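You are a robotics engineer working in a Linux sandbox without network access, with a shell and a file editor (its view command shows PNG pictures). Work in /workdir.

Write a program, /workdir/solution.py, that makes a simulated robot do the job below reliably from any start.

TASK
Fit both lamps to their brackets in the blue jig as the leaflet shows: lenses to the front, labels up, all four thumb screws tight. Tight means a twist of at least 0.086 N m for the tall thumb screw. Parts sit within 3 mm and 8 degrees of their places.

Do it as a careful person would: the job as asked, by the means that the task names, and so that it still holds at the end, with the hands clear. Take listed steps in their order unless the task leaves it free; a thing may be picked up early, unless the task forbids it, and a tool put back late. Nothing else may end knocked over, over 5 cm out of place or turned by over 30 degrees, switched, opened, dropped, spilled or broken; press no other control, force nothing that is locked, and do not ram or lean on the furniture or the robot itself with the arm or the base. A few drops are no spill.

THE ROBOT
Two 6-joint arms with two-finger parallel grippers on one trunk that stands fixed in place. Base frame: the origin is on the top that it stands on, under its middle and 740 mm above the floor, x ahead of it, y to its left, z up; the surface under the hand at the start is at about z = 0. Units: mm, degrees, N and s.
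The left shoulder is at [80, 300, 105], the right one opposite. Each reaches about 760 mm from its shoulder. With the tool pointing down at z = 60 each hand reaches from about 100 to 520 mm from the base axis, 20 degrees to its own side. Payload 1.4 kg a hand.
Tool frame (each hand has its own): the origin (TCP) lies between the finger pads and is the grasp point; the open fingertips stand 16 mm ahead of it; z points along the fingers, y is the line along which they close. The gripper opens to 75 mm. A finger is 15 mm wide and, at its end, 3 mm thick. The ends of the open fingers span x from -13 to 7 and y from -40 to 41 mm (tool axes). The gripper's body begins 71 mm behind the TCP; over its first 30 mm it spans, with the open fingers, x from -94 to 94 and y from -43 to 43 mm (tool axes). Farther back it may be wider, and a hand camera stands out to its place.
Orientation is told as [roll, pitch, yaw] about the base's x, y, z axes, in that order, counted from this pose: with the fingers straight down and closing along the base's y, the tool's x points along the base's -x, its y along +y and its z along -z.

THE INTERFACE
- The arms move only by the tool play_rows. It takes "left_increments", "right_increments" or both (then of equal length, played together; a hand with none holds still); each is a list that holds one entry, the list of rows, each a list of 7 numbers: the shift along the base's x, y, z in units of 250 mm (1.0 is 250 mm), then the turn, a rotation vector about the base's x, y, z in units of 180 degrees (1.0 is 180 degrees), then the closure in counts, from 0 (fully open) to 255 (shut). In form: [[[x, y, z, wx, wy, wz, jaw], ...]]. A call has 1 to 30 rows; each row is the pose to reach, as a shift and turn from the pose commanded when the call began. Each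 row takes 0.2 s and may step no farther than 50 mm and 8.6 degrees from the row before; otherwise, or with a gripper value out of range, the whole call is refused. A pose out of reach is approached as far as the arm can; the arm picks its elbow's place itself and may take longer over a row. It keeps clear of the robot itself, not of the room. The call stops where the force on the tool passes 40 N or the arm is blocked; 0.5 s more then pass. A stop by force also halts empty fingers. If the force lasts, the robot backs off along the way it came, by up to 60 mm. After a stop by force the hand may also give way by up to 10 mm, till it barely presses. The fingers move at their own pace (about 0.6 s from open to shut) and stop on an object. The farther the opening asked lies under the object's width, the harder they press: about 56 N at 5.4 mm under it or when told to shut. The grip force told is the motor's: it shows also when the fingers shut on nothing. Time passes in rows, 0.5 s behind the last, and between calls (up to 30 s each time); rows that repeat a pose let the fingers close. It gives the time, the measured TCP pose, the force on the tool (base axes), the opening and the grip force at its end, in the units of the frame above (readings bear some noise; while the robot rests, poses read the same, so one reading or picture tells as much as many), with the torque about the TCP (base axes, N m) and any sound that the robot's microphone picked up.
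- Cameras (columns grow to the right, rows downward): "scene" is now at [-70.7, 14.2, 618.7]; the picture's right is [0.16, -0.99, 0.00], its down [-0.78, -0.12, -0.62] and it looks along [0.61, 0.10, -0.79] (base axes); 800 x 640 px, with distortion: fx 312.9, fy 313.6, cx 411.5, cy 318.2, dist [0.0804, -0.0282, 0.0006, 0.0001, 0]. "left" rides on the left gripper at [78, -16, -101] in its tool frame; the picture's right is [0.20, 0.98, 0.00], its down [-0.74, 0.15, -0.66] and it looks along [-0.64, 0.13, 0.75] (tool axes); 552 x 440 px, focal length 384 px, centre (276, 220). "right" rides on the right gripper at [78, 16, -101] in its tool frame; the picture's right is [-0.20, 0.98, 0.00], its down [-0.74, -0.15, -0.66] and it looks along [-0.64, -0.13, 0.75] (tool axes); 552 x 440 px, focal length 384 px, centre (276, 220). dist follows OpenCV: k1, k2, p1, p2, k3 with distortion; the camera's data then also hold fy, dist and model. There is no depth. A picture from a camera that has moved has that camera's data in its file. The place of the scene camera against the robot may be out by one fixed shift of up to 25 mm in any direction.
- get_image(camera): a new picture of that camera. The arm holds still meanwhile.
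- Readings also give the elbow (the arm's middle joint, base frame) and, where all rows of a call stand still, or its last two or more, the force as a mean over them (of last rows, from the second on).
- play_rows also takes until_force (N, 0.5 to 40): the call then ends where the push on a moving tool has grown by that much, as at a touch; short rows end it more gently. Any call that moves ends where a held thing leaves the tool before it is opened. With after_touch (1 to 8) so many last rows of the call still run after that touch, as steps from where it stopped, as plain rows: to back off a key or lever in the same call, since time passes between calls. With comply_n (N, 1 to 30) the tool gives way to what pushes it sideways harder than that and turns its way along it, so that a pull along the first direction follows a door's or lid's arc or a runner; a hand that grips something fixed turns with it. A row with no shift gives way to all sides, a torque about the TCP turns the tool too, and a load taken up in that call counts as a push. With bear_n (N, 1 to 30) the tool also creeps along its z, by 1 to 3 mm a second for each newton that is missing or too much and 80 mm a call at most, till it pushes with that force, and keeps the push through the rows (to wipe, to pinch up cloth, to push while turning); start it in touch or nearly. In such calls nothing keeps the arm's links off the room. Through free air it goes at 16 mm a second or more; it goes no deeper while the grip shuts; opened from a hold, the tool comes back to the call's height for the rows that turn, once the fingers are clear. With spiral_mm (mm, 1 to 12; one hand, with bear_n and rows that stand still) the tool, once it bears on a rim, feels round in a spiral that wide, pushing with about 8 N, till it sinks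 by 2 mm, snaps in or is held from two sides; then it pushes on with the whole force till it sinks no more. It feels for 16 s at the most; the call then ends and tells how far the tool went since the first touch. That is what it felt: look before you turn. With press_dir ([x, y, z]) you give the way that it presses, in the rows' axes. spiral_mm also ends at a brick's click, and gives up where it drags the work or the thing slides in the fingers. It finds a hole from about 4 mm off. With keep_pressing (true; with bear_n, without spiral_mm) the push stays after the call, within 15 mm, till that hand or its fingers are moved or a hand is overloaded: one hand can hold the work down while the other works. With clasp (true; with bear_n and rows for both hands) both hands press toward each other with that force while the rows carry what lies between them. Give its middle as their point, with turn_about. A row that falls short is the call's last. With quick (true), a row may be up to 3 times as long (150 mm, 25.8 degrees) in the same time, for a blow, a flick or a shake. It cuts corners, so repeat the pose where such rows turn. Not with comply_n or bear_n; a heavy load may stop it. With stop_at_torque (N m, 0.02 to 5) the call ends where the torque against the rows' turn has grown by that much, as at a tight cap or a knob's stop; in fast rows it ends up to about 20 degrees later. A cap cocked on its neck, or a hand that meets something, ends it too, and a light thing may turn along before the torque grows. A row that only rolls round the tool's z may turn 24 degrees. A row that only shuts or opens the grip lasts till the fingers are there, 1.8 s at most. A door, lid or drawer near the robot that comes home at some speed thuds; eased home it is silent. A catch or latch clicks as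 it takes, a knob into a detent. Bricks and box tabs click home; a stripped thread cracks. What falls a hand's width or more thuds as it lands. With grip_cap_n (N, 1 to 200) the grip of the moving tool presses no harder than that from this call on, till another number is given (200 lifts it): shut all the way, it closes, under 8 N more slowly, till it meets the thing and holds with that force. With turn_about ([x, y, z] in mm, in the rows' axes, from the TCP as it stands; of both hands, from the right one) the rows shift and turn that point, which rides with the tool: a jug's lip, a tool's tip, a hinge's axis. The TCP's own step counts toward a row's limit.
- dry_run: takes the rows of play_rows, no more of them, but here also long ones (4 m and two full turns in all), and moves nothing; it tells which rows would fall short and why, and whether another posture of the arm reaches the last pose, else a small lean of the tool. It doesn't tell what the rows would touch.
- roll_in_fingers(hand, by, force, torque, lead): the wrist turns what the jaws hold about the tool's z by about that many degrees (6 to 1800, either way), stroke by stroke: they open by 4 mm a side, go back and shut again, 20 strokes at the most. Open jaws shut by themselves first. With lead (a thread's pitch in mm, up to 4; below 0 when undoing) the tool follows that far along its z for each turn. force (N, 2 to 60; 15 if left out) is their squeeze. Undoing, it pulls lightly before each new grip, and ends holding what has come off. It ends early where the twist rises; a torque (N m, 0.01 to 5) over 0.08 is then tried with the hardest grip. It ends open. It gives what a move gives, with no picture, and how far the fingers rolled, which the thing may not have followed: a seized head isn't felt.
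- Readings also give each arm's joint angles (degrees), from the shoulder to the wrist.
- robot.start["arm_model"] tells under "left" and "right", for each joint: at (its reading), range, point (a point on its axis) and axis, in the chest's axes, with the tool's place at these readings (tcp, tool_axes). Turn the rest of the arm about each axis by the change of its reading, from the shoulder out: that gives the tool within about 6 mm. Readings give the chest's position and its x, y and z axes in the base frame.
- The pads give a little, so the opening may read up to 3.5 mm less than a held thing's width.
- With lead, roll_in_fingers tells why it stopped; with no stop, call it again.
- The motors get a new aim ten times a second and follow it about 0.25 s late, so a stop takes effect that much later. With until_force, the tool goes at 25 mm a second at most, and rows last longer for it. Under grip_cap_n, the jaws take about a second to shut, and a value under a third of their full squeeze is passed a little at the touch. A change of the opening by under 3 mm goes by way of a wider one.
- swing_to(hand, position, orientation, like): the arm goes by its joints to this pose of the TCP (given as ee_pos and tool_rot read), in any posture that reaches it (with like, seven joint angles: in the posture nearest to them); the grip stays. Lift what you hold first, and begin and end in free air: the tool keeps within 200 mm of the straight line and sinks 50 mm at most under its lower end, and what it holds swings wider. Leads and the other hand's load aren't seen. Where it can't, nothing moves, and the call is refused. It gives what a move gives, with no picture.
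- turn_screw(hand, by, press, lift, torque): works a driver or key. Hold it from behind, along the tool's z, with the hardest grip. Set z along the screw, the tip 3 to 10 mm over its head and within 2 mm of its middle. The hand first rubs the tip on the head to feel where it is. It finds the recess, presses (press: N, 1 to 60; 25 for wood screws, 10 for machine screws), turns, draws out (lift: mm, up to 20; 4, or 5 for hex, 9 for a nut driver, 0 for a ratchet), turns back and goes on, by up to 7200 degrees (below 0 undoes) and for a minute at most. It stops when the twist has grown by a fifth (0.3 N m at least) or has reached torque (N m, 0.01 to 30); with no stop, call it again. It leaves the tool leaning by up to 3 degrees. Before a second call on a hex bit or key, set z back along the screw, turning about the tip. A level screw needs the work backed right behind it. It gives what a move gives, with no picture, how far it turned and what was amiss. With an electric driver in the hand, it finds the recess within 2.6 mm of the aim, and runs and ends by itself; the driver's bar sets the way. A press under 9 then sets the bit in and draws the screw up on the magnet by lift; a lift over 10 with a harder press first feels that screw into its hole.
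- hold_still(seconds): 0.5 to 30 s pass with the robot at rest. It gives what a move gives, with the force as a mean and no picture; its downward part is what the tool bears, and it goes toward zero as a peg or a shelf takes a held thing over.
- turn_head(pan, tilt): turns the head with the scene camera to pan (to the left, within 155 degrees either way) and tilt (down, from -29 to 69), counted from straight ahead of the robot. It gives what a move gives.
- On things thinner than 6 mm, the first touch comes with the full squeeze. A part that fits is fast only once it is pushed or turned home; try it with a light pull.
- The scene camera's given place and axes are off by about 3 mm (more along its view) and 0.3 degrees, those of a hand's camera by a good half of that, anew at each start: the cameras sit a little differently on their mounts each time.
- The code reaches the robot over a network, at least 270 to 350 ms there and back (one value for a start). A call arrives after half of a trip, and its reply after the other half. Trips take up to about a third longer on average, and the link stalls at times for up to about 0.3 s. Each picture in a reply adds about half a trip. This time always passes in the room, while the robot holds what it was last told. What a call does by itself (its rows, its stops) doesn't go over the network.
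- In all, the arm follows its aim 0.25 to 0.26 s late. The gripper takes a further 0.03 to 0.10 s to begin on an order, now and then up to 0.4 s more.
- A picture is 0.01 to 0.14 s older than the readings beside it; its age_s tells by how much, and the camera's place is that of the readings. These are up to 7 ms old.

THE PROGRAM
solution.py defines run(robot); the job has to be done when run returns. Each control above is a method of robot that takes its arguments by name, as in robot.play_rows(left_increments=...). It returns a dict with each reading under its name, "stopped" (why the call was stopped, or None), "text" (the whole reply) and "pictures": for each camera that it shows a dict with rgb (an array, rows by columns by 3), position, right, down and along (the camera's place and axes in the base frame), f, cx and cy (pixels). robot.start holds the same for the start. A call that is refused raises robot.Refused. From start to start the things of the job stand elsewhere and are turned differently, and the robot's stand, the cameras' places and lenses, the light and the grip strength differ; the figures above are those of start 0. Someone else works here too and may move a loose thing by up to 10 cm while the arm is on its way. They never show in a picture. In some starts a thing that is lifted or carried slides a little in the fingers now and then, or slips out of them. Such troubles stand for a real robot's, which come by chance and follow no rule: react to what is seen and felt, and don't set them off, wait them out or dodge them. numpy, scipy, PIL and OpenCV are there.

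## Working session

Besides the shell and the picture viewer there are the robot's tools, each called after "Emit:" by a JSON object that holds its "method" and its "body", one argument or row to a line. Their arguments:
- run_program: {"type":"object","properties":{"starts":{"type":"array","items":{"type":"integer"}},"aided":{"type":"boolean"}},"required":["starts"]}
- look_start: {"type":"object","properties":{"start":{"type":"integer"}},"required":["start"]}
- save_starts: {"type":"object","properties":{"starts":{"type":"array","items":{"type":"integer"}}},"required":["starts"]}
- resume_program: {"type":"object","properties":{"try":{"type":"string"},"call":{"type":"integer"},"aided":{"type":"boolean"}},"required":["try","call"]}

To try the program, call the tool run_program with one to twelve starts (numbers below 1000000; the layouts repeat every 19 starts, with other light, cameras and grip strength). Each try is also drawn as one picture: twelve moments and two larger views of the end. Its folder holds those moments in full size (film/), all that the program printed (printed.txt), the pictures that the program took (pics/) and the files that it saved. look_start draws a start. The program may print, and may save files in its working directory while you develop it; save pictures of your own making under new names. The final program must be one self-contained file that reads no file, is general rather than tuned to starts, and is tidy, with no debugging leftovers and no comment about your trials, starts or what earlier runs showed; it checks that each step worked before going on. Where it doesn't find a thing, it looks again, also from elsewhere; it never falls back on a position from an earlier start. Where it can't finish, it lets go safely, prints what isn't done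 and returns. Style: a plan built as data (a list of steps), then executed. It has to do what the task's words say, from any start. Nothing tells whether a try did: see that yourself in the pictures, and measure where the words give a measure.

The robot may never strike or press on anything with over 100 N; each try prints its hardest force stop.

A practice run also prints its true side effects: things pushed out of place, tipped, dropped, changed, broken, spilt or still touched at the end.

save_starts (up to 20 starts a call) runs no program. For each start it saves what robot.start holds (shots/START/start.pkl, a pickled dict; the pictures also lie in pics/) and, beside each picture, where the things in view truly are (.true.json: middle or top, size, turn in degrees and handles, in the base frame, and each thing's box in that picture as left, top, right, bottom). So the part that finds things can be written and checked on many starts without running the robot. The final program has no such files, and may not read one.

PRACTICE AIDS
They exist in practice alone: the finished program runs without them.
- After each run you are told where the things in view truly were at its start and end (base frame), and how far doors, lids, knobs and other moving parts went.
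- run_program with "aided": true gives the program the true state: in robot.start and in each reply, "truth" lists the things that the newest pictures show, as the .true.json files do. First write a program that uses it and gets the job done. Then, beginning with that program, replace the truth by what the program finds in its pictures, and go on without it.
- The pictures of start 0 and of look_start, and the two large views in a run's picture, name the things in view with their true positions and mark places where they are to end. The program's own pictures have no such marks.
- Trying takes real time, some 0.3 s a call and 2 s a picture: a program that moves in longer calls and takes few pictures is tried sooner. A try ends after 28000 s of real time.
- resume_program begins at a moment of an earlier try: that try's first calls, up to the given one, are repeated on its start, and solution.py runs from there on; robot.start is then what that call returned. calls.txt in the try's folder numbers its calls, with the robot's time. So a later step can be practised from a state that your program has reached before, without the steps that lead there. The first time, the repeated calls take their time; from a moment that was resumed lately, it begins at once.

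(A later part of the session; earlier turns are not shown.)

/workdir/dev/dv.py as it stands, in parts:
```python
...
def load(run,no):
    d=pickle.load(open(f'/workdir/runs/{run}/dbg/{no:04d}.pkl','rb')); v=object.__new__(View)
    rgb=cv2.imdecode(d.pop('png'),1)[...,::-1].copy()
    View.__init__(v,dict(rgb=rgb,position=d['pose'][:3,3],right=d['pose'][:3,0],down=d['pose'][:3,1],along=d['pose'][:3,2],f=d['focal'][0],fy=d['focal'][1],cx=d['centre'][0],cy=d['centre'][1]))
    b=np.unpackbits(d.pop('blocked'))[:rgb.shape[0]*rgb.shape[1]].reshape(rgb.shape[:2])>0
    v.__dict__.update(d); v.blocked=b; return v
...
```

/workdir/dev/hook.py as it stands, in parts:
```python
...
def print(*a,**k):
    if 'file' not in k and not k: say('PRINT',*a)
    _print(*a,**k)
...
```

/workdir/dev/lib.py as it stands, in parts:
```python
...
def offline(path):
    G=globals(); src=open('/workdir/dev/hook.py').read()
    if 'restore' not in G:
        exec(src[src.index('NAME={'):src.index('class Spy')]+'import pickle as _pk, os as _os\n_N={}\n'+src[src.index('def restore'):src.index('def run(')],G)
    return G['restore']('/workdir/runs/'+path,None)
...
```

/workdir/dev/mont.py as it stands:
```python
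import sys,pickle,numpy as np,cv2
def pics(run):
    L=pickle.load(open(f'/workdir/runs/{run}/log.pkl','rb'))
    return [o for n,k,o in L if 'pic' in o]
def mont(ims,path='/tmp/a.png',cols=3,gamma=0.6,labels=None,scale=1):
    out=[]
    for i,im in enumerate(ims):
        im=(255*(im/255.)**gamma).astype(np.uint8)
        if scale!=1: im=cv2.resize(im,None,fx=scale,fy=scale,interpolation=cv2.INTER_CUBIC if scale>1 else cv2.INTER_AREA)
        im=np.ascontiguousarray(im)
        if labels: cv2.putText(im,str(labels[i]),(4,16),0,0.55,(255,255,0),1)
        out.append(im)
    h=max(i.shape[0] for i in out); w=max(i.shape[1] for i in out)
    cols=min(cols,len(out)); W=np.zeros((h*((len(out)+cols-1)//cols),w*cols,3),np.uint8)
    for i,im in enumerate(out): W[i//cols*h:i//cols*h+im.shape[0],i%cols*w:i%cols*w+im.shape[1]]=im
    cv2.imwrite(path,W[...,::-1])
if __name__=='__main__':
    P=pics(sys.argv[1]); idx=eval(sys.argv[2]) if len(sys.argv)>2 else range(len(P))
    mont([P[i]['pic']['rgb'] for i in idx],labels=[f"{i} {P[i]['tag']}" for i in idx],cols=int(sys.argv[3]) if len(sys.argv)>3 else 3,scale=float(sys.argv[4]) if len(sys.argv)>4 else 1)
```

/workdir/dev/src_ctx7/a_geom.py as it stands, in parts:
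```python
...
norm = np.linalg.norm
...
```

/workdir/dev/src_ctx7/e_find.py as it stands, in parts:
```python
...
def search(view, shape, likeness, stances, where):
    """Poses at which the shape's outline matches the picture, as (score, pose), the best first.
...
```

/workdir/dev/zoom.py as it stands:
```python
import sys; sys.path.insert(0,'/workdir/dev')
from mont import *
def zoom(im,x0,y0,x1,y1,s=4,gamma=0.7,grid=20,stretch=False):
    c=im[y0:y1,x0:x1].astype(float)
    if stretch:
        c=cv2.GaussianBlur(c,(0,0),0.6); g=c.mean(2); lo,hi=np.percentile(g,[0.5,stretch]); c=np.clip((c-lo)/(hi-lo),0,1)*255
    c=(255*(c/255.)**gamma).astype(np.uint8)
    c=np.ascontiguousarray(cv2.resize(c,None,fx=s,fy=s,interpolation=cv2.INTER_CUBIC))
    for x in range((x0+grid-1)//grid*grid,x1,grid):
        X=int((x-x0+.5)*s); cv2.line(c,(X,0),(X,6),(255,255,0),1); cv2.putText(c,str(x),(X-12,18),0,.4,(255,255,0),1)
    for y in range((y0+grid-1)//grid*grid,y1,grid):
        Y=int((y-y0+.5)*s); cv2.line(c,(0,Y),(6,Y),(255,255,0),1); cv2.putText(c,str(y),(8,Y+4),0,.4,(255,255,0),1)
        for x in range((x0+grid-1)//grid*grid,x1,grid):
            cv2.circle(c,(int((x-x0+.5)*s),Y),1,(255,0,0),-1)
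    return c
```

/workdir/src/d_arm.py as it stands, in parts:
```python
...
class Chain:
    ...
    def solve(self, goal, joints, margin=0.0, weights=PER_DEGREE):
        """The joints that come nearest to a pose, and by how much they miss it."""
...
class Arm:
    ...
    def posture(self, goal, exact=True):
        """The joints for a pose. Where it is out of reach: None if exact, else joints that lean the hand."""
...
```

```bash
cd /workdir
for f in runs/032_*/log.txt; do echo -n "$f: " | cut -c10-17 | tr -d '\n'; grep -E "=====|THREAD" $f | awk '/=====/{if($4>5)printf " |%s",$4;next} {printf " %s%s%s",substr($4,1,1),$5,$6}'; echo; done; awk '/===== 8/{f=1} f' runs/032_start60/log.txt | grep -v "  play" | cut -c1-290 | sed -n 1,62p | grep -v -E "^\[[0-9 s]*\]     (SCREW|BRACKET|LAMP)"
```

```text
start52/ |6 T(0,0) |7 T(0,0)
start53/
start54/ |6 T(0,0) |7 T(0,0) |8 T(0,0)
start55/ |6 T(0,0) |7 T(0,0) |8 T(0,0)
start57/
start58/ |6 T(0,0) |7 F(0,0) F(-1.2,0) T(1.2,0) |8 T(0,0)
start59/ |6 F(0,0) T(-1.2,0) |7 F(0,0) F(-1.2,0) T(1.2,0) |8 F(0,0) F(-1.2,0) T(1.2,0)
start60/ |6 T(0,0) |7 T(0,0) |8 F(0,0) F(-1.2,0) F(1.2,0) F(0,1.2) F(0,-1.2) T(0,0)
start61/ |6 T(0,0) |7
start63/ |6 T(0,0) |7 T(0,0) |8 F(0,0) F(-1.2,0) T(1.2,0)
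start66/ |6 F(0,0) F(-1.2,0) T(1.2,0) |7 F(0,0) T(-1.2,0) |8 F(0,0) F(-1.2,0) T(1.2,0)
start69/ |6 F(0,0) F(-1.2,0) T(1.2,0) |7 T(0,0) |8 T(0,0)
[393 1136s] ===== 8 fit and tighten the rear lamp's right screw
[395 1144s] > pick_screw
[397 1148s]   sight SCREW share 0.97 n 33 at [ 391.71 -263.63   20.05] moved [-0.06  0.2  -0.45  0.   -0.01  0.  ]
[400 1157s]   settle right 2 calls [ 0.18  0.23 -0.67 -0.07  0.1   0.12] bias [-0.12 -0.28 -0.22  0.05 -0.18 -0.03]
[401 1157s]   sight SCREW share 0.97 n 58 at [ 392.2  -261.85   19.38] moved [ 0.5   1.78 -0.67  0.03 -0.04 -0.  ]
[402 1161s]   settle right 1 calls [-0.06 -0.49 -0.15 -0.05  0.11 -0.08] bias [-0.09 -0.32 -0.19  0.01 -0.17 -0.03]
[404 1165s]   ease right [ 0.09 -0.24 -1.5   0.01  0.09 -0.15] 
[406 1167s]   sight SCREW share 0.96 n 30 at [ 390.77 -262.56   56.82] moved [-0.68  0.35 -0.58 -0.   -0.    0.  ]
[407 1167s] PICKED [-5.04  0.68 12.  ] 19.4 60.2 [ 389.7  -261.82   57.58] []
[408 1173s] > press_lamp
[413 1190s]   settle left 2 calls [ 0.73 -0.25 -2.02  0.01  0.34 -0.08] bias [-0.04 -0.35 -0.31  0.11  0.02 -0.05]
[414 1196s]   ease left [ 0.25 -0.5   1.19  0.1  -0.33 -0.19] [ -0.  -0. -12.]
[414 1196s] HELD [-7.64 13.04 92.61] [-2.1, 0.2, 9.6]
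[415 1200s]   settle right 1 calls [ 0.85 -1.1   1.16  0.16  0.06 -0.22] bias [-0.   -0.28 -0.17  0.02 -0.13 -0.11]
[416 1200s]   sight NEST share 0.80 n 107 at [439.98  45.1   60.8 ] moved [-0.39  0.41 -1.08  0.39 -0.13  0.29]
[418 1208s]   settle right 2 calls [-0.22  0.41  0.    0.09 -0.03  0.11] bias [-0.07 -0.32 -0.17  0.12 -0.08 -0.17]
[420 1216s]   ease right [ 2.88 -8.22 -3.9  -1.18  0.35 -1.66] 
[421 1221s]   ease right [ 5.18 -8.42 -2.67 -1.27 -0.51 -1.15] 
[422 1225s]   ease right [-0.54 -2.76  0.52 -0.2  -0.07 -0.14] 
[423 1225s] THREAD False (0, 0) [ 0.5   0.71 21.03] [('lamp', [441.0, 21.0, 108.0], -90.0, 90), ('bracket', [435.0, 20.0, 91.0], -90.0, 1), ('screw', [435.0, 59.0, 108.0], 0.0, 90)]
[426 1238s]   settle right 3 calls [-1.4  -1.25 -2.31 -0.01  0.34 -0.1 ] bias [-0.02 -0.04 -0.45  0.26 -0.18 -0.12]
[427 1238s]   sight NEST share 0.90 n 118 at [440.65  44.18  60.75] moved [ 0.29 -0.51 -1.14  0.32 -0.18  0.52]
[430 1249s]   settle right 3 calls [ 0.07  0.08 -0.89 -0.07  0.16  0.2 ] bias [ 0.01 -0.08 -0.38  0.09 -0.08  0.01]
[432 1257s]   ease right [ 3.76 -6.79 -5.64 -1.15  0.68 -1.56] 
[433 1262s]   ease right [ 8.04 -2.61 -2.4  -0.91 -1.35 -0.77] 
[434 1266s]   ease right [ 1.14  0.44 -1.03 -0.07  0.25 -0.14] 
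[435 1266s] THREAD False (-1.2, 0) [-2.24 -1.19 12.43] [('lamp', [441.0, 21.0, 108.0], -90.0, 90), ('bracket', [435.0, 20.0, 91.0], -90.0, 1), ('screw', [435.0, 59.0, 108.0], 0.0, 90)]
[438 1279s]   settle right 3 calls [ 1.72  0.82 -1.39  0.02  0.38 -0.03] bias [-0.08 -0.11 -0.23  0.21 -0.2  -0.1 ]
[439 1279s]   sight NEST share 0.91 n 117 at [440.79  44.31  60.5 ] moved [ 0.43 -0.38 -1.38  0.1  -0.32 -0.45]
[440 1283s]   settle right 1 calls [0.03 0.66 0.05 0.08 0.03 0.21] bias [-0.09 -0.17 -0.16  0.16 -0.13 -0.06]
[442 1292s]   ease right [ 2.73 -7.16 -4.82 -1.22  0.79 -1.45] 
[443 1296s]   ease right [ 8.73 -4.68 -4.63 -0.92 -1.62 -0.97] 
[444 1301s]   ease right [-0.01 -0.5  -0.46  0.03  0.24 -0.12] 
[445 1301s] THREAD False (1.2, 0) [ 0.75  0.02 15.24] [('lamp', [441.0, 21.0, 108.0], -90.0, 90), ('bracket', [435.0, 20.0, 91.0], -90.0, 1), ('screw', [435.0, 59.0, 108.0], 0.0, 90)]
[448 1313s]   settle right 3 calls [-0.45 -0.56 -1.21  0.03  0.54 -0.02] bias [-0.04 -0.03 -0.29  0.16 -0.14  0.03]
[449 1313s]   sight NEST share 0.88 n 119 at [440.48  44.7   60.62] moved [ 0.11  0.01 -1.27  0.21 -0.34  0.33]
[452 1324s]   settle right 3 calls [0.13 0.75 0.06 0.1  0.05 0.16] bias [-0.02 -0.27 -0.07  0.04 -0.04 -0.04]
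[454 1333s]   ease right [ 2.71 -7.38 -4.05 -1.19  0.48 -1.42] 
[455 1337s]   ease right [ 8.88 -7.19 -2.85 -1.02 -1.21 -1.26] 
[456 1342s]   ease right [ 0.59 -0.96 -1.13 -0.13  0.08 -0.16] 
[457 1342s] THREAD False (0, 1.2) [-1.16  0.66 18.37] [('lamp', [441.0, 21.0, 108.0], -90.0, 90), ('bracket', [435.0, 20.0, 91.0], -90.0, 1), ('screw', [435.0, 59.0, 108.0], 0.0, 90)]
[460 1354s]   settle right 3 calls [-0.73 -1.55 -0.12 -0.04  0.28 -0.22] bias [ 0.09 -0.1  -0.18 -0.02 -0.11  0.08]
[461 1354s]   sight NEST share 0.90 n 113 at [440.34  44.52  60.43] moved [-0.02 -0.16 -1.45 -0.08 -0.3   0.35]
[464 1365s]   settle right 3 calls [-1.03 -0.22 -0.22  0.02  0.09  0.15] bias [-0.   -0.22 -0.25  0.11  0.01  0.01]
[466 1374s]   ease right [ 3.79 -7.44 -3.54 -1.15  0.7  -1.35] 
[467 1378s]   ease right [ 7.5  -3.5  -3.49 -0.87 -1.65 -0.77] 
[468 1383s]   ease right [-0.24  0.73  1.03 -0.06 -0.08 -0.13] 
[469 1383s] THREAD False (0, -1.2) [ 1.02 -1.05 12.83] [('lamp', [441.0, 21.0, 108.0], -90.0, 90), ('bracket', [435.0, 20.0, 91.0], -90.0, 1), ('screw', [435.0, 59.0, 108.0], 0.0, 90)]
[469 1383s] PRINT Could not fit and tighten the rear lamp's right screw: the screw does not take in its thread.
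[470 1388s]   ease left [ 2.1  -0.62  4.97 -0.22 -0.8   0.15] 
[473 1395s]   ease right [ 0.66 -0.16  1.19 -0.11  0.02 -0.31] 
[474 1396s] > survey
[479 1411s] TRUTH [('bracket', [299, 20, 90], -90.0, 0), ('lamp', [441, 21, 108], -90.0, 90), ('bracket', [435, 20, 91], -90.0, 1), ('lamp', [305, 21, 108], -90.0, 90), ('screw', [389, -329, 17], -68.0, 0), ('screw', [260, -614, 193], 171.0, 61), ('screw', [299, 59, 108], 0.0, 90), ('screw
[481 1418s] > press_lamp
[486 1435s]   settle left 2 calls [-0.67 -0.12 -0.03  0.03 -0.26  0.14] bias [-0.07 -0.18 -0.8   0.45 -0.1  -0.17]
```

```bash
cd /workdir; grep -B12 -m1 PRINT runs/032_start58/log.txt | cut -c1-220; echo; grep -B14 -m1 PRINT runs/032_start59/log.txt | cut -c1-220; grep -A32 -m1 PRINT runs/032_start59/log.txt | grep -E "sight|LOWERED" | cut -c1-200
```

```text
[100 241s]   settle left 1 calls [-0.72 -0.42 -0.7  -0.13  0.15 -0.05] bias [-0.07 -0.13 -0.24  0.01  0.03  0.05]
[101 246s]     play l 13 at [344.96 136.01  62.7 ] q-cmd [-0.16  0.02  0.03  0.09 -0.13 -0.09] open 74.9 0.1 F [0.3, -0.4, 0.1]
[101 246s]   ease left [-0.21  0.82 -0.34 -0.    0.18  0.03] 
[102 248s]     play l 1 at [344.59 135.06  62.8 ] q-cmd [ 0.03  0.05 -0.02  0.12 -0.1  -0.02] open 71.4 50.8 F [-0.7, 0.1, -0.9]
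[103 250s]     play l 6 at [344.64 135.69 106.63] q-cmd [-0.11  1.13  1.59 -0.95 -0.12 -0.1 ] open 71.4 51.2 F [0.4, -0.5, -3.4]
[104 250s]   sight LAMP share 0.87 n 318 at [350.51 135.03  78.23] moved [ 0.11 -0.35  0.13 -0.51 -0.59 -0.17]
[104 250s] TAKEN [-1.02 -0.33 -1.2   0.48 -0.64 -0.01] 71.4
[104 250s] > lower_into
[105 254s]     play l 13 at [415.01  16.9  190.76] q-cmd [-0.29  0.27  0.47 -0.58 -0.7  -0.67] open 71.4 50.9 F [-2.9, 2.7, -4.2]
[106 254s]   sight LAMP share 0.85 n 301 at [421.32  15.24 162.64] moved [-0.08  0.03  0.1   0.1  -0.07 -0.12]
[107 259s]     play l 13 at [423.26  10.03 177.01] q-cmd [-0.12  0.51  0.21 -2.9  -0.06  0.14] open 71.4 51.1 F [-1.3, 1.9, -3.3]
[108 262s]     play l 9 at [424.52   9.04 180.54] q-cmd [-0.17  0.2   0.05 -3.31 -0.2   0.04] open 71.4 50.9 F [0.3, 0.0, -2.5]
[108 262s] PRINT Could not put a lamp into the rear bracket: the left hand did not get to where it was sent.

[52 132s]     play l 19 at [ 429.42 -113.48  148.29] q-cmd [ 0.04 -0.43  0.3   0.64  0.41  0.08] open 0.8 50.4 F [3.5, -4.2, 2.4]
[53 132s]   sight BRACKET share 0.76 n 197 at [432.32 -75.25 106.51] moved [ 0.17  0.44 -0.07 -0.33  0.28 -0.89]
[53 132s]   sight BRACKET share 0.76 n 197 at [432.4  -75.21 106.48] moved [-2.61  0.5   2.69 -0.29  0.25 -0.84]
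[53 132s]   sight BRACKET share 0.75 n 196 at [432.56 -75.13 106.42] moved [-6.02  0.6   6.12 -0.24  0.18 -0.75]
[53 132s]   sight BRACKET share 0.75 n 196 at [432.19 -75.3  106.56] moved [ 3.9   0.36  0.19 -0.52 -8.65 -0.94]
[53 132s]   sight BRACKET share 0.75 n 196 at [432.55 -75.15 106.42] moved [-6.44  0.59  1.58 -0.12  9.16 -0.78]
[54 137s]     play l 12 at [ 428.73 -116.34  123.65] q-cmd [-0.07 -0.63  1.79 -0.6  -0.61  0.14] open 0.8 49.8 F [0.5, -0.2, -1.1]
[55 141s]     play l 9 at [ 429.99 -116.82  118.41] q-cmd [-0.08  0.15  1.51 -0.67 -0.33  0.24] open 0.8 50.1 F [1.3, -1.3, -0.9]
[55 141s]   settle left 2 calls [-0.07  0.14 -6.91  0.3   0.33  0.12] bias [ 0.03 -0.1  -0.95  0.66  0.17 -0.06]
[56 141s]   sight BRACKET share 0.61 n 160 at [431.94 -78.4   77.23] moved [-0.11 -0.25  0.06  0.37 -0.1   0.78]
[56 141s]   sight BRACKET share 0.61 n 154 at [435.22 -75.79  79.65] moved [ 0.33  2.32  5.3  -2.82  5.45  0.28]
[56 141s]   sight BRACKET share 0.58 n 152 at [435.26 -77.76  76.82] moved [-3.18  0.32  6.    1.28 -3.96  1.98]
[56 141s]   sight BRACKET share 0.57 n 143 at [432.49 -77.99  80.42] moved [ 4.31  0.18  3.46 -3.57 -3.18  0.62]
[56 141s]   sight BRACKET share 0.61 n 154 at [435.52 -75.67  79.59] moved [-3.36  2.44  4.19 -2.78 14.21  0.27]
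[56 141s] PRINT Could not put a bracket into the rear nest: the part is no longer in the fingers as it was.
[64 166s]   sight BRACKET share 0.73 n 185 at [429.84 -77.85 100.87] moved [ 3.91 -0.52 -0.74 -0.43 -6.92 -0.3 ]
[64 166s]   sight BRACKET share 0.72 n 177 at [433.08 -75.37  99.51] moved [ 4.36  1.95  0.76 -0.38 -7.3  -1.23]
[64 166s]   sight BRACKET share 0.73 n 179 at [433.42 -75.29  99.32] moved [ 1.2   2.03  4.15 -0.46 -7.45 -1.11]
[64 166s]   sight BRACKET share 0.73 n 186 at [430.   -77.8  100.81] moved [  7.94  -0.52  -0.65  -0.48 -16.04  -0.32]
[64 166s]   sight BRACKET share 0.72 n 179 at [433.29 -75.36  99.39] moved [ 0.55  2.05 -0.35 -0.25  1.52 -1.01]
[67 175s]   sight BRACKET share 0.66 n 169 at [432.95 -79.17  72.41] moved [ 0.34 -0.13 -0.13  0.51 -0.51  1.01]
[67 175s]   sight BRACKET share 0.65 n 168 at [433.04 -79.14  72.32] moved [-2.11 -0.07  2.87  0.6  -0.69  1.05]
[67 175s]   sight BRACKET share 0.65 n 167 at [433.09 -79.11  72.29] moved [-5.24 -0.01  6.69  0.63 -0.75  1.05]
[67 175s]   sight BRACKET share 0.66 n 169 at [432.91 -79.18  72.45] moved [ 4.39 -0.18  0.32  0.45 -9.42  0.96]
[67 175s]   sight BRACKET share 0.65 n 166 at [433.13 -79.08  72.23] moved [-6.21  0.03  1.52  0.72  8.08  1.08]
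[67 175s]   sight NEST share 0.78 n 169 at [432.05 -79.96  64.99] moved [-0.27 -1.35  2.8   0.04 -0.14  0.11]
```

```bash
cd /workdir/dev; cat > s_settle.py <<'E'
import glob,re,sys,numpy as np
np.set_printoptions(precision=2,suppress=True,linewidth=170)
A=[];big=[]
for f in sorted(glob.glob('/workdir/runs/%s_*/log.txt'%sys.argv[1])):
    L=open(f).read().split('\n'); M=[]
    for i,l in enumerate(L):
        m=re.search(r'settle (\w+) (\d+) calls \[([^\]]*)\] bias \[([^\]]*)\]',l)
        if m:
            v=np.array(m.group(3).split(),float); M.append(np.linalg.norm(v[:3]))
            if M[-1]>3.2: big.append((f.split('/')[3],l[:130],re.search(r'at \[[^\]]*\] q-cmd \[[^\]]*\]',L[i-1]).group(0)))
    print(f.split('/')[3],len(M),np.percentile(M,[50,75,90,97,100]))
for b in big: print(*b)
E
python s_settle.py 032; cat > t_58.py <<'E'
from lib import *
cell=offline('032_start58/ck/'+sorted(__import__('os').listdir('../runs/032_start58/ck'))[3]); arm=cell.left
for f in sorted(glob.glob('../runs/032_start58/dbg/010*.pkl')):
    d=pickle.load(open(f,'rb'))
    if 'tool' in d: print(f,d['tool'][:3,3],arm.posture(d['tool'],exact=False),arm.chain.solve(d['tool'],arm.posture(d['tool'],exact=False),-5)[0],arm.chain.at-arm.told.at,arm.chain.high)
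E
python t_58.py
```

```text
032_start52 39 [1.15 1.75 2.11 2.51 2.7 ]
032_start53 14 [1.02 1.19 1.32 1.71 1.95]
032_start54 57 [1.14 1.43 1.86 2.61 3.26]
032_start55 41 [0.98 1.48 1.83 3.16 3.23]
032_start57 24 [0.97 1.36 2.12 2.5  2.71]
032_start58 47 [ 0.97  1.43  2.32  4.05 13.78]
032_start59 60 [ 1.23  1.66  2.65  7.36 11.18]
032_start60 52 [1.01 1.67 2.06 2.65 3.65]
032_start61 35 [0.96 1.19 1.33 1.89 3.59]
032_start63 45 [0.8  1.48 1.95 2.71 3.03]
032_start66 60 [1.09 1.72 2.26 3.37 5.84]
032_start69 45 [1.2  1.72 1.88 2.11 2.56]
032_start54 [113 278s]   settle left 3 calls [ 0.4  -0.8   3.14 -0.52 -0.5  -0.  ] bias [-0.07 -0.24 -0.08  0.11  0.09 -0.02] at [427.57  16.07 176.52] q-cmd [-0.03 -0.13  0.5   0.01 -0.36  0.11]
032_start55 [189 502s]   settle right 2 calls [-0.23 -0.7  -3.14 -0.29  0.21 -0.1 ] bias [ 0.02 -0.37 -0.07 -0.16 -0.11 -0.05] at [433.38  99.39 125.13] q-cmd [-0.06  0.21  0.29 -0.06  0.04  0.09]
032_start55 [258 734s]   settle left 2 calls [-0.71  1.33 -2.84  0.7   0.07 -0.16] bias [-0.15 -0.26 -0.56  0.27 -0.29 -0.13] at [317.58 -46.44  49.44] q-cmd [ 0.03  0.17  0.42 -0.06  0.1  -0.13]
032_start58 [116 286s]   settle left 2 calls [10.84 -8.29 -1.9  -2.05 -2.35 -0.05] bias [ 0.01 -0.45  0.    0.77  0.01 -0.01] at [423.21   9.76 174.22] q-cmd [-0.16  0.85  0.23 -2.86 -0.27  0.03]
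032_start58 [120 298s]   settle left 3 calls [ 2.77 -2.98  0.45 -0.49 -0.68 -0.06] bias [-0.01 -0.48  0.25  0.77  0.09 -0.01] at [414.84  15.05 172.62] q-cmd [ 0.03  0.52 -0.06 -0.51 -0.12  0.08]
032_start58 [135 336s]   settle left 2 calls [-3.85  0.68 -0.67  0.27  0.36  0.17] bias [-0.11 -0.21 -0.11  0.33 -0.07 -0.09] at [347.56 255.82  93.83] q-cmd [ 0.05 -0.35  0.49  0.35  0.19  0.29]
032_start59 [55 141s]   settle left 2 calls [-0.07  0.14 -6.91  0.3   0.33  0.12] bias [ 0.03 -0.1  -0.95  0.66  0.17 -0.06] at [ 429.99 -116.82  118.41] q-cmd [-0.08  0.15  1.51 -0.67 -0.33  0.24]
032_start59 [66 175s]   settle left 2 calls [ -0.88   0.14 -11.14  -0.52  -0.86  -0.85] bias [-0.02  0.55 -0.95  0.77  0.14 -0.07] at [ 430.46 -116.59  115.08] q-cmd [ 0.04 -2.12  7.05 -3.32 -0.14  0.11]
032_start59 [70 186s]   settle left 3 calls [ 0.28  0.28  5.37 -1.89 -1.45 -0.73] bias [ 0.1   0.55 -0.95  0.77  0.26  0.02] at [ 430.65 -117.3   130.85] q-cmd [-0.16 -2.5   4.26 -2.07 -0.49 -0.04]
032_start59 [97 261s]   settle left 2 calls [-1.32  0.42 -4.31  0.44  0.55 -0.2 ] bias [-0.04 -0.13 -0.04 -0.14  0.01  0.01] at [289.31 -39.86 126.57] q-cmd [-0.02  0.32  0.71 -0.22 -0.33 -0.07]
032_start59 [128 342s]   settle left 3 calls [ 0.01 -0.4   8.87 -1.11 -0.75  0.18] bias [-0.04  0.01 -0.34  0.04  0.12 -0.04] at [420.09 -79.   184.39] q-cmd [-0.03 -0.32 -0.17  0.55 -0.48  0.31]
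032_start60 [55 132s]   settle left 2 calls [ 0.66 -0.1   3.59 -0.31 -0.36 -0.  ] bias [ 0.06 -0.13 -0.15 -0.09 -0.05  0.02] at [431.9   80.32 136.82] q-cmd [-0.12 -0.16 -0.31  0.17 -0.2   0.02]
032_start61 [167 402s]   settle left 2 calls [-0.53  0.5  -3.52  0.38  0.07 -0.13] bias [-0.06 -0.3  -0.24  0.02 -0.03  0.02] at [ 376.4  -114.36   48.77] q-cmd [-0.    0.05  0.6  -0.44 -0.01 -0.18]
032_start66 [67 158s]   settle left 3 calls [-0.64  0.38 -5.79  0.41  0.25  0.02] bias [ 0.03 -0.08 -0.95  0.64  0.18 -0.01] at [366.22 -72.57 119.25] q-cmd [-0.    0.02  1.54 -0.78 -0.1   0.13]
032_start66 [123 297s]   settle left 3 calls [ 0.55  1.43  5.41 -0.55 -0.49  0.13] bias [ 0.01  0.1   0.03 -0.05  0.18 -0.03] at [364.94 -34.43 178.01] q-cmd [-0.21 -0.41  0.33  0.2  -0.25  0.04]
../runs/032_start58/dbg/0104.pkl [344.06 135.83 106.57] [ 30.91   3.36 104.27  49.02  98.17  23.88] [ 30.91   3.36 104.27  49.02  98.17  23.88] [-0.69 -0.26 -0.61 -3.62 -1.15 -0.55] [173. 118. 175.  88. 178. 118.]
../runs/032_start58/dbg/0106.pkl [414.34  16.9  190.68] [ 38.95  38.76  35.48  82.13 100.57  36.09] [ 38.95  38.76  35.48  82.13 100.57  36.09] [-0.69 -0.26 -0.61 -3.62 -1.15 -0.55] [173. 118. 175.  88. 178. 118.]
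```

```bash
cd /workdir; wc -l src/*.py; cat src/a_geom.py src/d_arm.py
```

```text
   85 src/a_geom.py
  237 src/b_vision.py
   65 src/c_parts.py
  241 src/d_arm.py
   93 src/e_find.py
  152 src/f_cell.py
  131 src/g_survey.py
  190 src/h_carry.py
  293 src/i_screws.py
   60 src/j_plan.py
 1547 total
"""Fit two lamps to their brackets in the blue jig and tighten the four thumb screws.

Units are mm, degrees and N. A pose is a 4 x 4 matrix. The hands' readings are off by degrees, so every grasp
and every placing is aimed by fitting solid models of the parts to the hand cameras' pictures.
"""
from contextlib import suppress
from itertools import product

import cv2
import numpy as np
from scipy.optimize import least_squares
from scipy.spatial import ConvexHull
from scipy.spatial.transform import Rotation

# ---------------------------------------------------------------- poses

X, Y, Z = np.eye(3)
inv = np.linalg.inv
norm = np.linalg.norm
DOWN = np.diag([-1.0, 1.0, -1.0, 1.0])
SIDE = {"left": 1, "right": -1}


def unit(v):
    return v / np.maximum(norm(v, axis=-1, keepdims=True), 1e-12)


def shift(*v):
    pose = np.eye(4)
    pose[:3, 3] = np.ravel(v)
    return pose


def turn(axis, degrees=1.0):
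    pose = np.eye(4)
    pose[:3, :3] = cv2.Rodrigues(np.radians(np.asarray(axis, float) * degrees))[0]
    return pose


def turn_of(pose):
    """The rotation vector of a pose, in degrees."""
    return Rotation.from_matrix(pose[:3, :3]).as_rotvec(degrees=True)


def apply(pose, points):
    return np.asarray(points, float) @ pose[:3, :3].T + pose[:3, 3]


def nudged(pose, step):
    """The pose shifted by step[:3] and turned about its own origin by step[3:], in the outer axes."""
    out = turn(step[3:]) @ pose
    out[:3, 3] = pose[:3, 3] + step[:3]
    return out


def gap(pose, origin):
    """The step that nudges origin into pose."""
    return np.r_[pose[:3, 3] - origin[:3, 3], turn_of(pose @ inv(origin))]


def frame(position, x, y, z):
    u, _, vt = np.linalg.svd(np.column_stack([x, y, z]))
    pose = shift(position)
    pose[:3, :3] = u @ vt
    return pose


def tool_pose(position, angles):
    """A pose from a position and the robot's roll, pitch and yaw."""
    return shift(position) @ turn(Z, angles[2]) @ turn(Y, angles[1]) @ turn(X, angles[0]) @ DOWN


def heading(pose):
    return np.degrees(np.arctan2(pose[1, 0], pose[0, 0]))


def distance_to_rod(points, a, b):
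    along = np.clip((points - a) @ (b - a) / ((b - a) @ (b - a)), 0, 1)
    return norm(points - a - along[:, None] * (b - a), axis=1).min()


def lean(pose):
    return np.degrees(np.arccos(np.clip(pose[2, 2], -1, 1)))


# ---------------------------------------------------------------- the arms

JOINTS = [0, 1, 3, 4, 5, 6]
FRICTION = np.array([0.37, 1.25, 1.0, 1.0, 1.0, 0.7])  # degrees by which a moving joint trails its command
SHAKES = np.array([(1,) + signs for signs in product((1, -1), repeat=5)]) * [0.55, 1.25, 1.1, 1.0, 0.9, 0.7]
SAG = np.array([0.0, 0.25, 0.15, 0.03, 0.07, 0.0])
COMPLIANCE = np.array([0.72, 0.72, 0.72, 5.7, 5.7, 5.7]) / 1000  # degrees by which a joint gives way per N mm
CAMERA = np.array([77.7, -15.9, -100.9])  # the left camera's place in its tool frame; the right one mirrors it
PER_DEGREE = np.array([1, 1, 1, 2.5, 2.5, 2.5])  # weighs a degree against a millimetre
LEANING = np.array([1, 1, 1, 0.4, 0.4, 0.4])  # the same where the place matters more than the turn


class Trouble(Exception):
    """A step went wrong in a way that a fresh attempt may mend."""


class OutOfReach(Trouble):
    """No posture of the arm serves."""


class Chain:
    """The kinematics of one arm."""

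    def __init__(self, start, hand):
        model, chest = start["arm_model"][hand], np.array(start["chest position"])
        self.at = np.array(model["at"])[JOINTS]
        self.low, self.high = np.array(model["range"])[JOINTS].T
        self.points, self.axes = np.array(model["point"])[JOINTS] + chest, unit(np.array(model["axis"])[JOINTS])
        self.tool = frame(model["tcp"] + chest, *model["tool_axes"])

    def unfold(self, joints):
        """The tool's pose, and each joint's point and axis."""
        pose, points, axes = np.eye(4), [], []
        for point, axis, angle in zip(self.points, self.axes, joints - self.at):
            points.append(apply(pose, point))
            axes.append(pose[:3, :3] @ axis)
            link = turn(axis, angle)
            link[:3, 3] = point - link[:3, :3] @ point
            pose = pose @ link
        return pose @ self.tool, np.array(points), np.array(axes)

    def pose(self, joints):
        return self.unfold(joints)[0]

    def solve(self, goal, joints, margin=0.0, weights=PER_DEGREE):
        """The joints that come nearest to a pose, and by how much they miss it."""
        low, high = self.low + margin, self.high - margin
        joints = np.clip(joints, low, high)
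        for _ in range(50):
            pose, points, axes = self.unfold(joints)
            miss = gap(goal, pose) * weights
            slopes = np.column_stack([np.radians(np.cross(axes, pose[:3, 3] - points)), axes]) * weights
            step = np.linalg.solve(slopes @ slopes.T + 0.02 * np.eye(6), slopes @ miss)
            slopes[((joints <= low) & (step < 0)) | ((joints >= high) & (step > 0))] = 0
            step = np.linalg.solve(slopes @ slopes.T + 0.02 * np.eye(6), slopes @ miss)
            if np.abs(step).max() < 0.005:
                break
            joints = np.clip(joints + step * min(1, 15 / np.abs(step).max()), low, high)
        return joints, norm(miss)


class Arm:
    """One arm with its hand and camera. The told chain is the robot's own; the other has the joints' offsets in it."""

    def __init__(self, robot, hand, both):
        self.robot, self.hand, self.side, self.both = robot, hand, SIDE[hand], both
        self.told, self.chain = Chain(robot.start, hand), Chain(robot.start, hand)
        self.bias, self.width, self.load, self.nests, self.barred = -SAG, 75.0, None, {}, []
        self.heed(robot.start)
        self.aim = self.read_pose
        self.match_camera(View(robot.start["pictures"][hand]))
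        self.mount = self.told_mount
        self.hull = np.vstack([dotted(box(-94, 14, -48, 48, -101, -66), 25), dotted(box(14, 60, -15, 15, -115, -85), 25),
                               apply(self.mount, dotted(box(-16, 16, -16, 16, -24, 2), 20))])

    def heed(self, reply):
        self.reply, self.opening = reply, reply[f"{self.hand}_opening"]
        self.read_pose = tool_pose(reply[f"{self.hand}_ee_pos"], reply[f"{self.hand}_tool_rot"])
        self.joints = self.told.solve(self.read_pose, np.array(reply[f"{self.hand}_joint angles"])[JOINTS])[0]

    @property
    def pose(self):
        return self.chain.pose(self.joints)

    def posture(self, goal, exact=True):
        """The joints for a pose. Where it is out of reach: None if exact, else joints that lean the hand."""
        toward = goal[:3, 3] - self.chain.points[0]
        base = np.degrees(np.arctan2(toward[1], toward[0])) * self.chain.axes[0, 2]
        joints, miss = self.chain.solve(goal, np.array([base, 25, 80, 60, 90, 0]), 5)
        if not exact:
            return self.chain.solve(goal, joints, 5, LEANING)[0]
        return joints if miss < 0.5 and self.elbow_room(joints) > 0 else None

    def elbow_room(self, joints):
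        """How far the arm keeps from the places where it would meet the robot itself."""
        tool, pivots, _ = self.chain.unfold(joints)
        points, foot = apply(tool, np.vstack([self.hull, FINGER_POINTS])), pivots[0] * [1, 1, 0]
        column, far_foot = (-40 * X, -40 * X + 600 * Z), foot * [1, -1, 0]
        rods = ((foot, foot + 95 * Z, 72), (pivots[1], pivots[2], 44), (*column, 80), (far_foot, far_foot + 200 * Z, 100))
        rooms = [distance_to_rod(points, a, b) - radius for a, b, radius in rods]
        rooms += [2 * np.abs(joints - barred).max() - 16 for barred in self.barred]
        return min(rooms + [distance_to_rod(pivots[3:], *column) - 112])

    def sync(self):
        """Make the robot's commanded pose known, by swinging to where the hand already is."""
        place, angles, joints = (list(self.reply[f"{self.hand}_{name}"]) for name in ("ee_pos", "tool_rot", "joint angles"))
        self.heed(self.robot.swing_to(hand=self.hand, position=place, orientation=angles, like=joints))
        self.aim = tool_pose(place, angles)

    def next_rows(self, goals):
        """Take from a list of (pose, opening) what one call can play, in rows short enough."""
        rows, last = [], self.aim
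        while goals and len(rows) < 30 and norm(gap(last, self.aim)[3:]) < 150:
            step = gap(goals[0][0], last)
            parts = int(max(norm(step[:3]) / 48, norm(step[3:]) / 8.2)) + 1
            last = nudged(last, step / parts)
            rows.append((last, (goals[0] if parts > 1 else goals.pop(0))[1]))
        return rows

    def play(self, path, widths=None):
        """Command joint angles and openings."""
        poses = [self.told.pose(np.clip(joints, self.told.low + 0.5, self.told.high - 0.5)) for joints in path]
        goals = list(zip(poses, widths or [self.width] * len(path)))
        while goals:
            rows = self.next_rows(goals)
            increments = [[*gap(pose, self.aim) / np.repeat([250, 180], 3), 255 * (1 - width / 75)] for pose, width in rows]
            reply = self.robot.play_rows(**{f"{self.hand}_increments": [np.array(increments).tolist()]})
            self.aim, self.width = rows[-1]
            for arm in self.both.values():
                arm.heed(reply)
                if reply["stopped"] or "now the measured" in reply["text"] or (arm is self and "out of reach" in reply["text"]):
                    arm.sync()
            if reply["stopped"]:
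                raise Trouble(f"the {self.hand} hand was {reply['stopped']}")
            if "the robot's body" in reply["text"]:
                self.barred.append(self.told.solve(rows[-1][0], self.joints)[0])
                raise Trouble(f"the {self.hand} arm would meet the robot's body")

    def braced(self, joints, push=0 * Z):
        """The command that holds these joint angles while the hand bears its load and pushes with a force."""
        pose, points, axes = self.chain.unfold(joints)
        force = push + (WEIGHTS[self.load.shape] if self.load else 0) * Z
        return joints + self.bias + COMPLIANCE * (np.cross(axes, apply(pose, 12 * Z) - points) @ force)

    def led(self, path, start=None):
        """Commands for a path, each joint ahead of it by what its friction takes."""
        rates = np.diff([self.joints if start is None else start] + list(path), axis=0)
        leads = FRICTION * np.tanh(rates / (0.1 * np.abs(rates).max(1, keepdims=True) + 0.01))
        return [self.braced(joints) + lead for joints, lead in zip(path, leads)]

    def shake(self, joints):
        """A swing of all joints, each by about its friction, that moves the fingertips least."""
        pose, points, axes = self.chain.unfold(joints)
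        return SHAKES[norm(SHAKES @ np.cross(axes, apply(pose, 10 * Z) - points), axis=1).argmin()]

    def shaken(self, joints, push=0 * Z):
        """Commands that shake the joints through their friction, so that they come to rest at these angles."""
        sizes = np.r_[np.linspace(3.0, 1.4, 8) * (-1) ** np.arange(8), 0.1]
        return list(self.braced(joints, push) + sizes[:, None] * self.shake(joints))

    def line(self, goals, pace):
        """Joint angles along straight lines through poses, at about pace mm a row."""
        joints, path, last = self.joints, [], self.pose
        for goal in goals:
            step = gap(goal, last)
            count = int(norm(step * [1, 1, 1, 5, 5, 5]) / pace) + 1
            for k in range(count):
                joints, _ = self.chain.solve(nudged(last, step * (k + 1) / count), joints, 3, LEANING)
                path.append(joints)
            last = goal

    def move(self, *goals, pace=15.0):
        commands = self.led(self.line(goals, pace))
        self.play(commands + commands[-1:])

    def settle(self, goal, tolerance=1.0, tries=3, pace=8.0):
        """Go to a pose in free air as exactly as the joints allow."""
        path = self.line([goal], pace)
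        commands = self.led(path)[:-1] + [self.braced(path[-1])]
        for _ in range(tries):
            self.play(commands + self.shaken(path[-1]))
            miss = norm(gap(goal, self.pose)[:3])
            if miss > 14:
                raise Trouble(f"the {self.hand} hand did not get to where it was sent")
            self.bias, commands = np.clip(self.bias + 0.4 * (path[-1] - self.joints), -SAG - 0.8, 0.8 - SAG), []
            if miss < tolerance:
                break

    def ease(self, *goals, pace=2.5, push=0 * Z):
        """Go slowly through poses with the joints kept loose by a tremor, so that the hand yields to what it meets.

        At the last pose the hand builds up a push, given as a force.
        """
        path = list(self.line(goals, pace))
        path += path[-1:] * (len(path) % 2)
        shares = [0.0] * len(path) + ([0.25, 0.5, 0.75, 1.0] if push.any() else []) + [1.0] * 5
        path += path[-1:] * (len(shares) - len(path))
        sizes = np.r_[np.full(len(path) - 5, 2.6), 2.6, 2.2, 1.8, 1.4, 0] * (-1) ** np.arange(len(path))
        shake = self.shake(path[-1])
        self.play([self.braced(joints, share * push) + size * shake for joints, share, size in zip(path, shares, sizes)])

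    def feel_down(self, goal, tip):
        """Lower the hand till a point of it rests on something near a pose; tells the pose at which it does."""
        self.ease(shift(-5 * Z) @ goal, pace=2.5)
        return shift((apply(self.pose, tip) - apply(goal, tip))[2] * Z) @ goal

    @property
    def command(self):
        return self.told.solve(self.aim, self.joints)[0]

    def open_to(self, width):
        self.play([self.command], [width])

    def match_camera(self, view):
        """Note how a picture's pose follows from the tool's: by the mount, and by a shift in the base frame."""
        self.told_mount = inv(self.read_pose) @ view.pose
        self.told_mount[:3, 3] = CAMERA * [1, self.side, 1]
        self.told_shift = (view.pose - self.read_pose @ self.told_mount)[:3, 3]

    def look(self):
        view = View(self.robot.get_image(camera=self.hand)["pictures"][self.hand])
        self.read_pose = shift(-self.told_shift) @ view.pose @ inv(self.told_mount)
        self.joints = self.told.solve(self.read_pose, self.joints)[0]
        view.pose = self.pose @ self.mount
        view.blocked = view.cover(finger_solids(self.opening) + palm_solids(self.opening), inv(self.mount), 4)
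        return view

    def find_mount(self):
        """Find how the camera truly sits on the hand, from the outline of the open fingers."""
        self.heed(self.robot.hold_still(seconds=1.0))
        view = View(self.robot.get_image(camera=self.hand)["pictures"][self.hand])
        self.match_camera(view)
        view.blocked[345:] = True
        fingers = Shape("dark", finger_solids(self.opening))
        guesses = [shift(step) @ inv(self.told_mount) for step in (0 * X, 3 * X, -3 * X, 3 * Y, -3 * Y)]
        fit = max((Fit(view, fingers, guess, spread(2.5, 0.2), 14) for guess in guesses), key=lambda f: f.support)
        self.mount = inv(fit.pose)
        return fit.share
```

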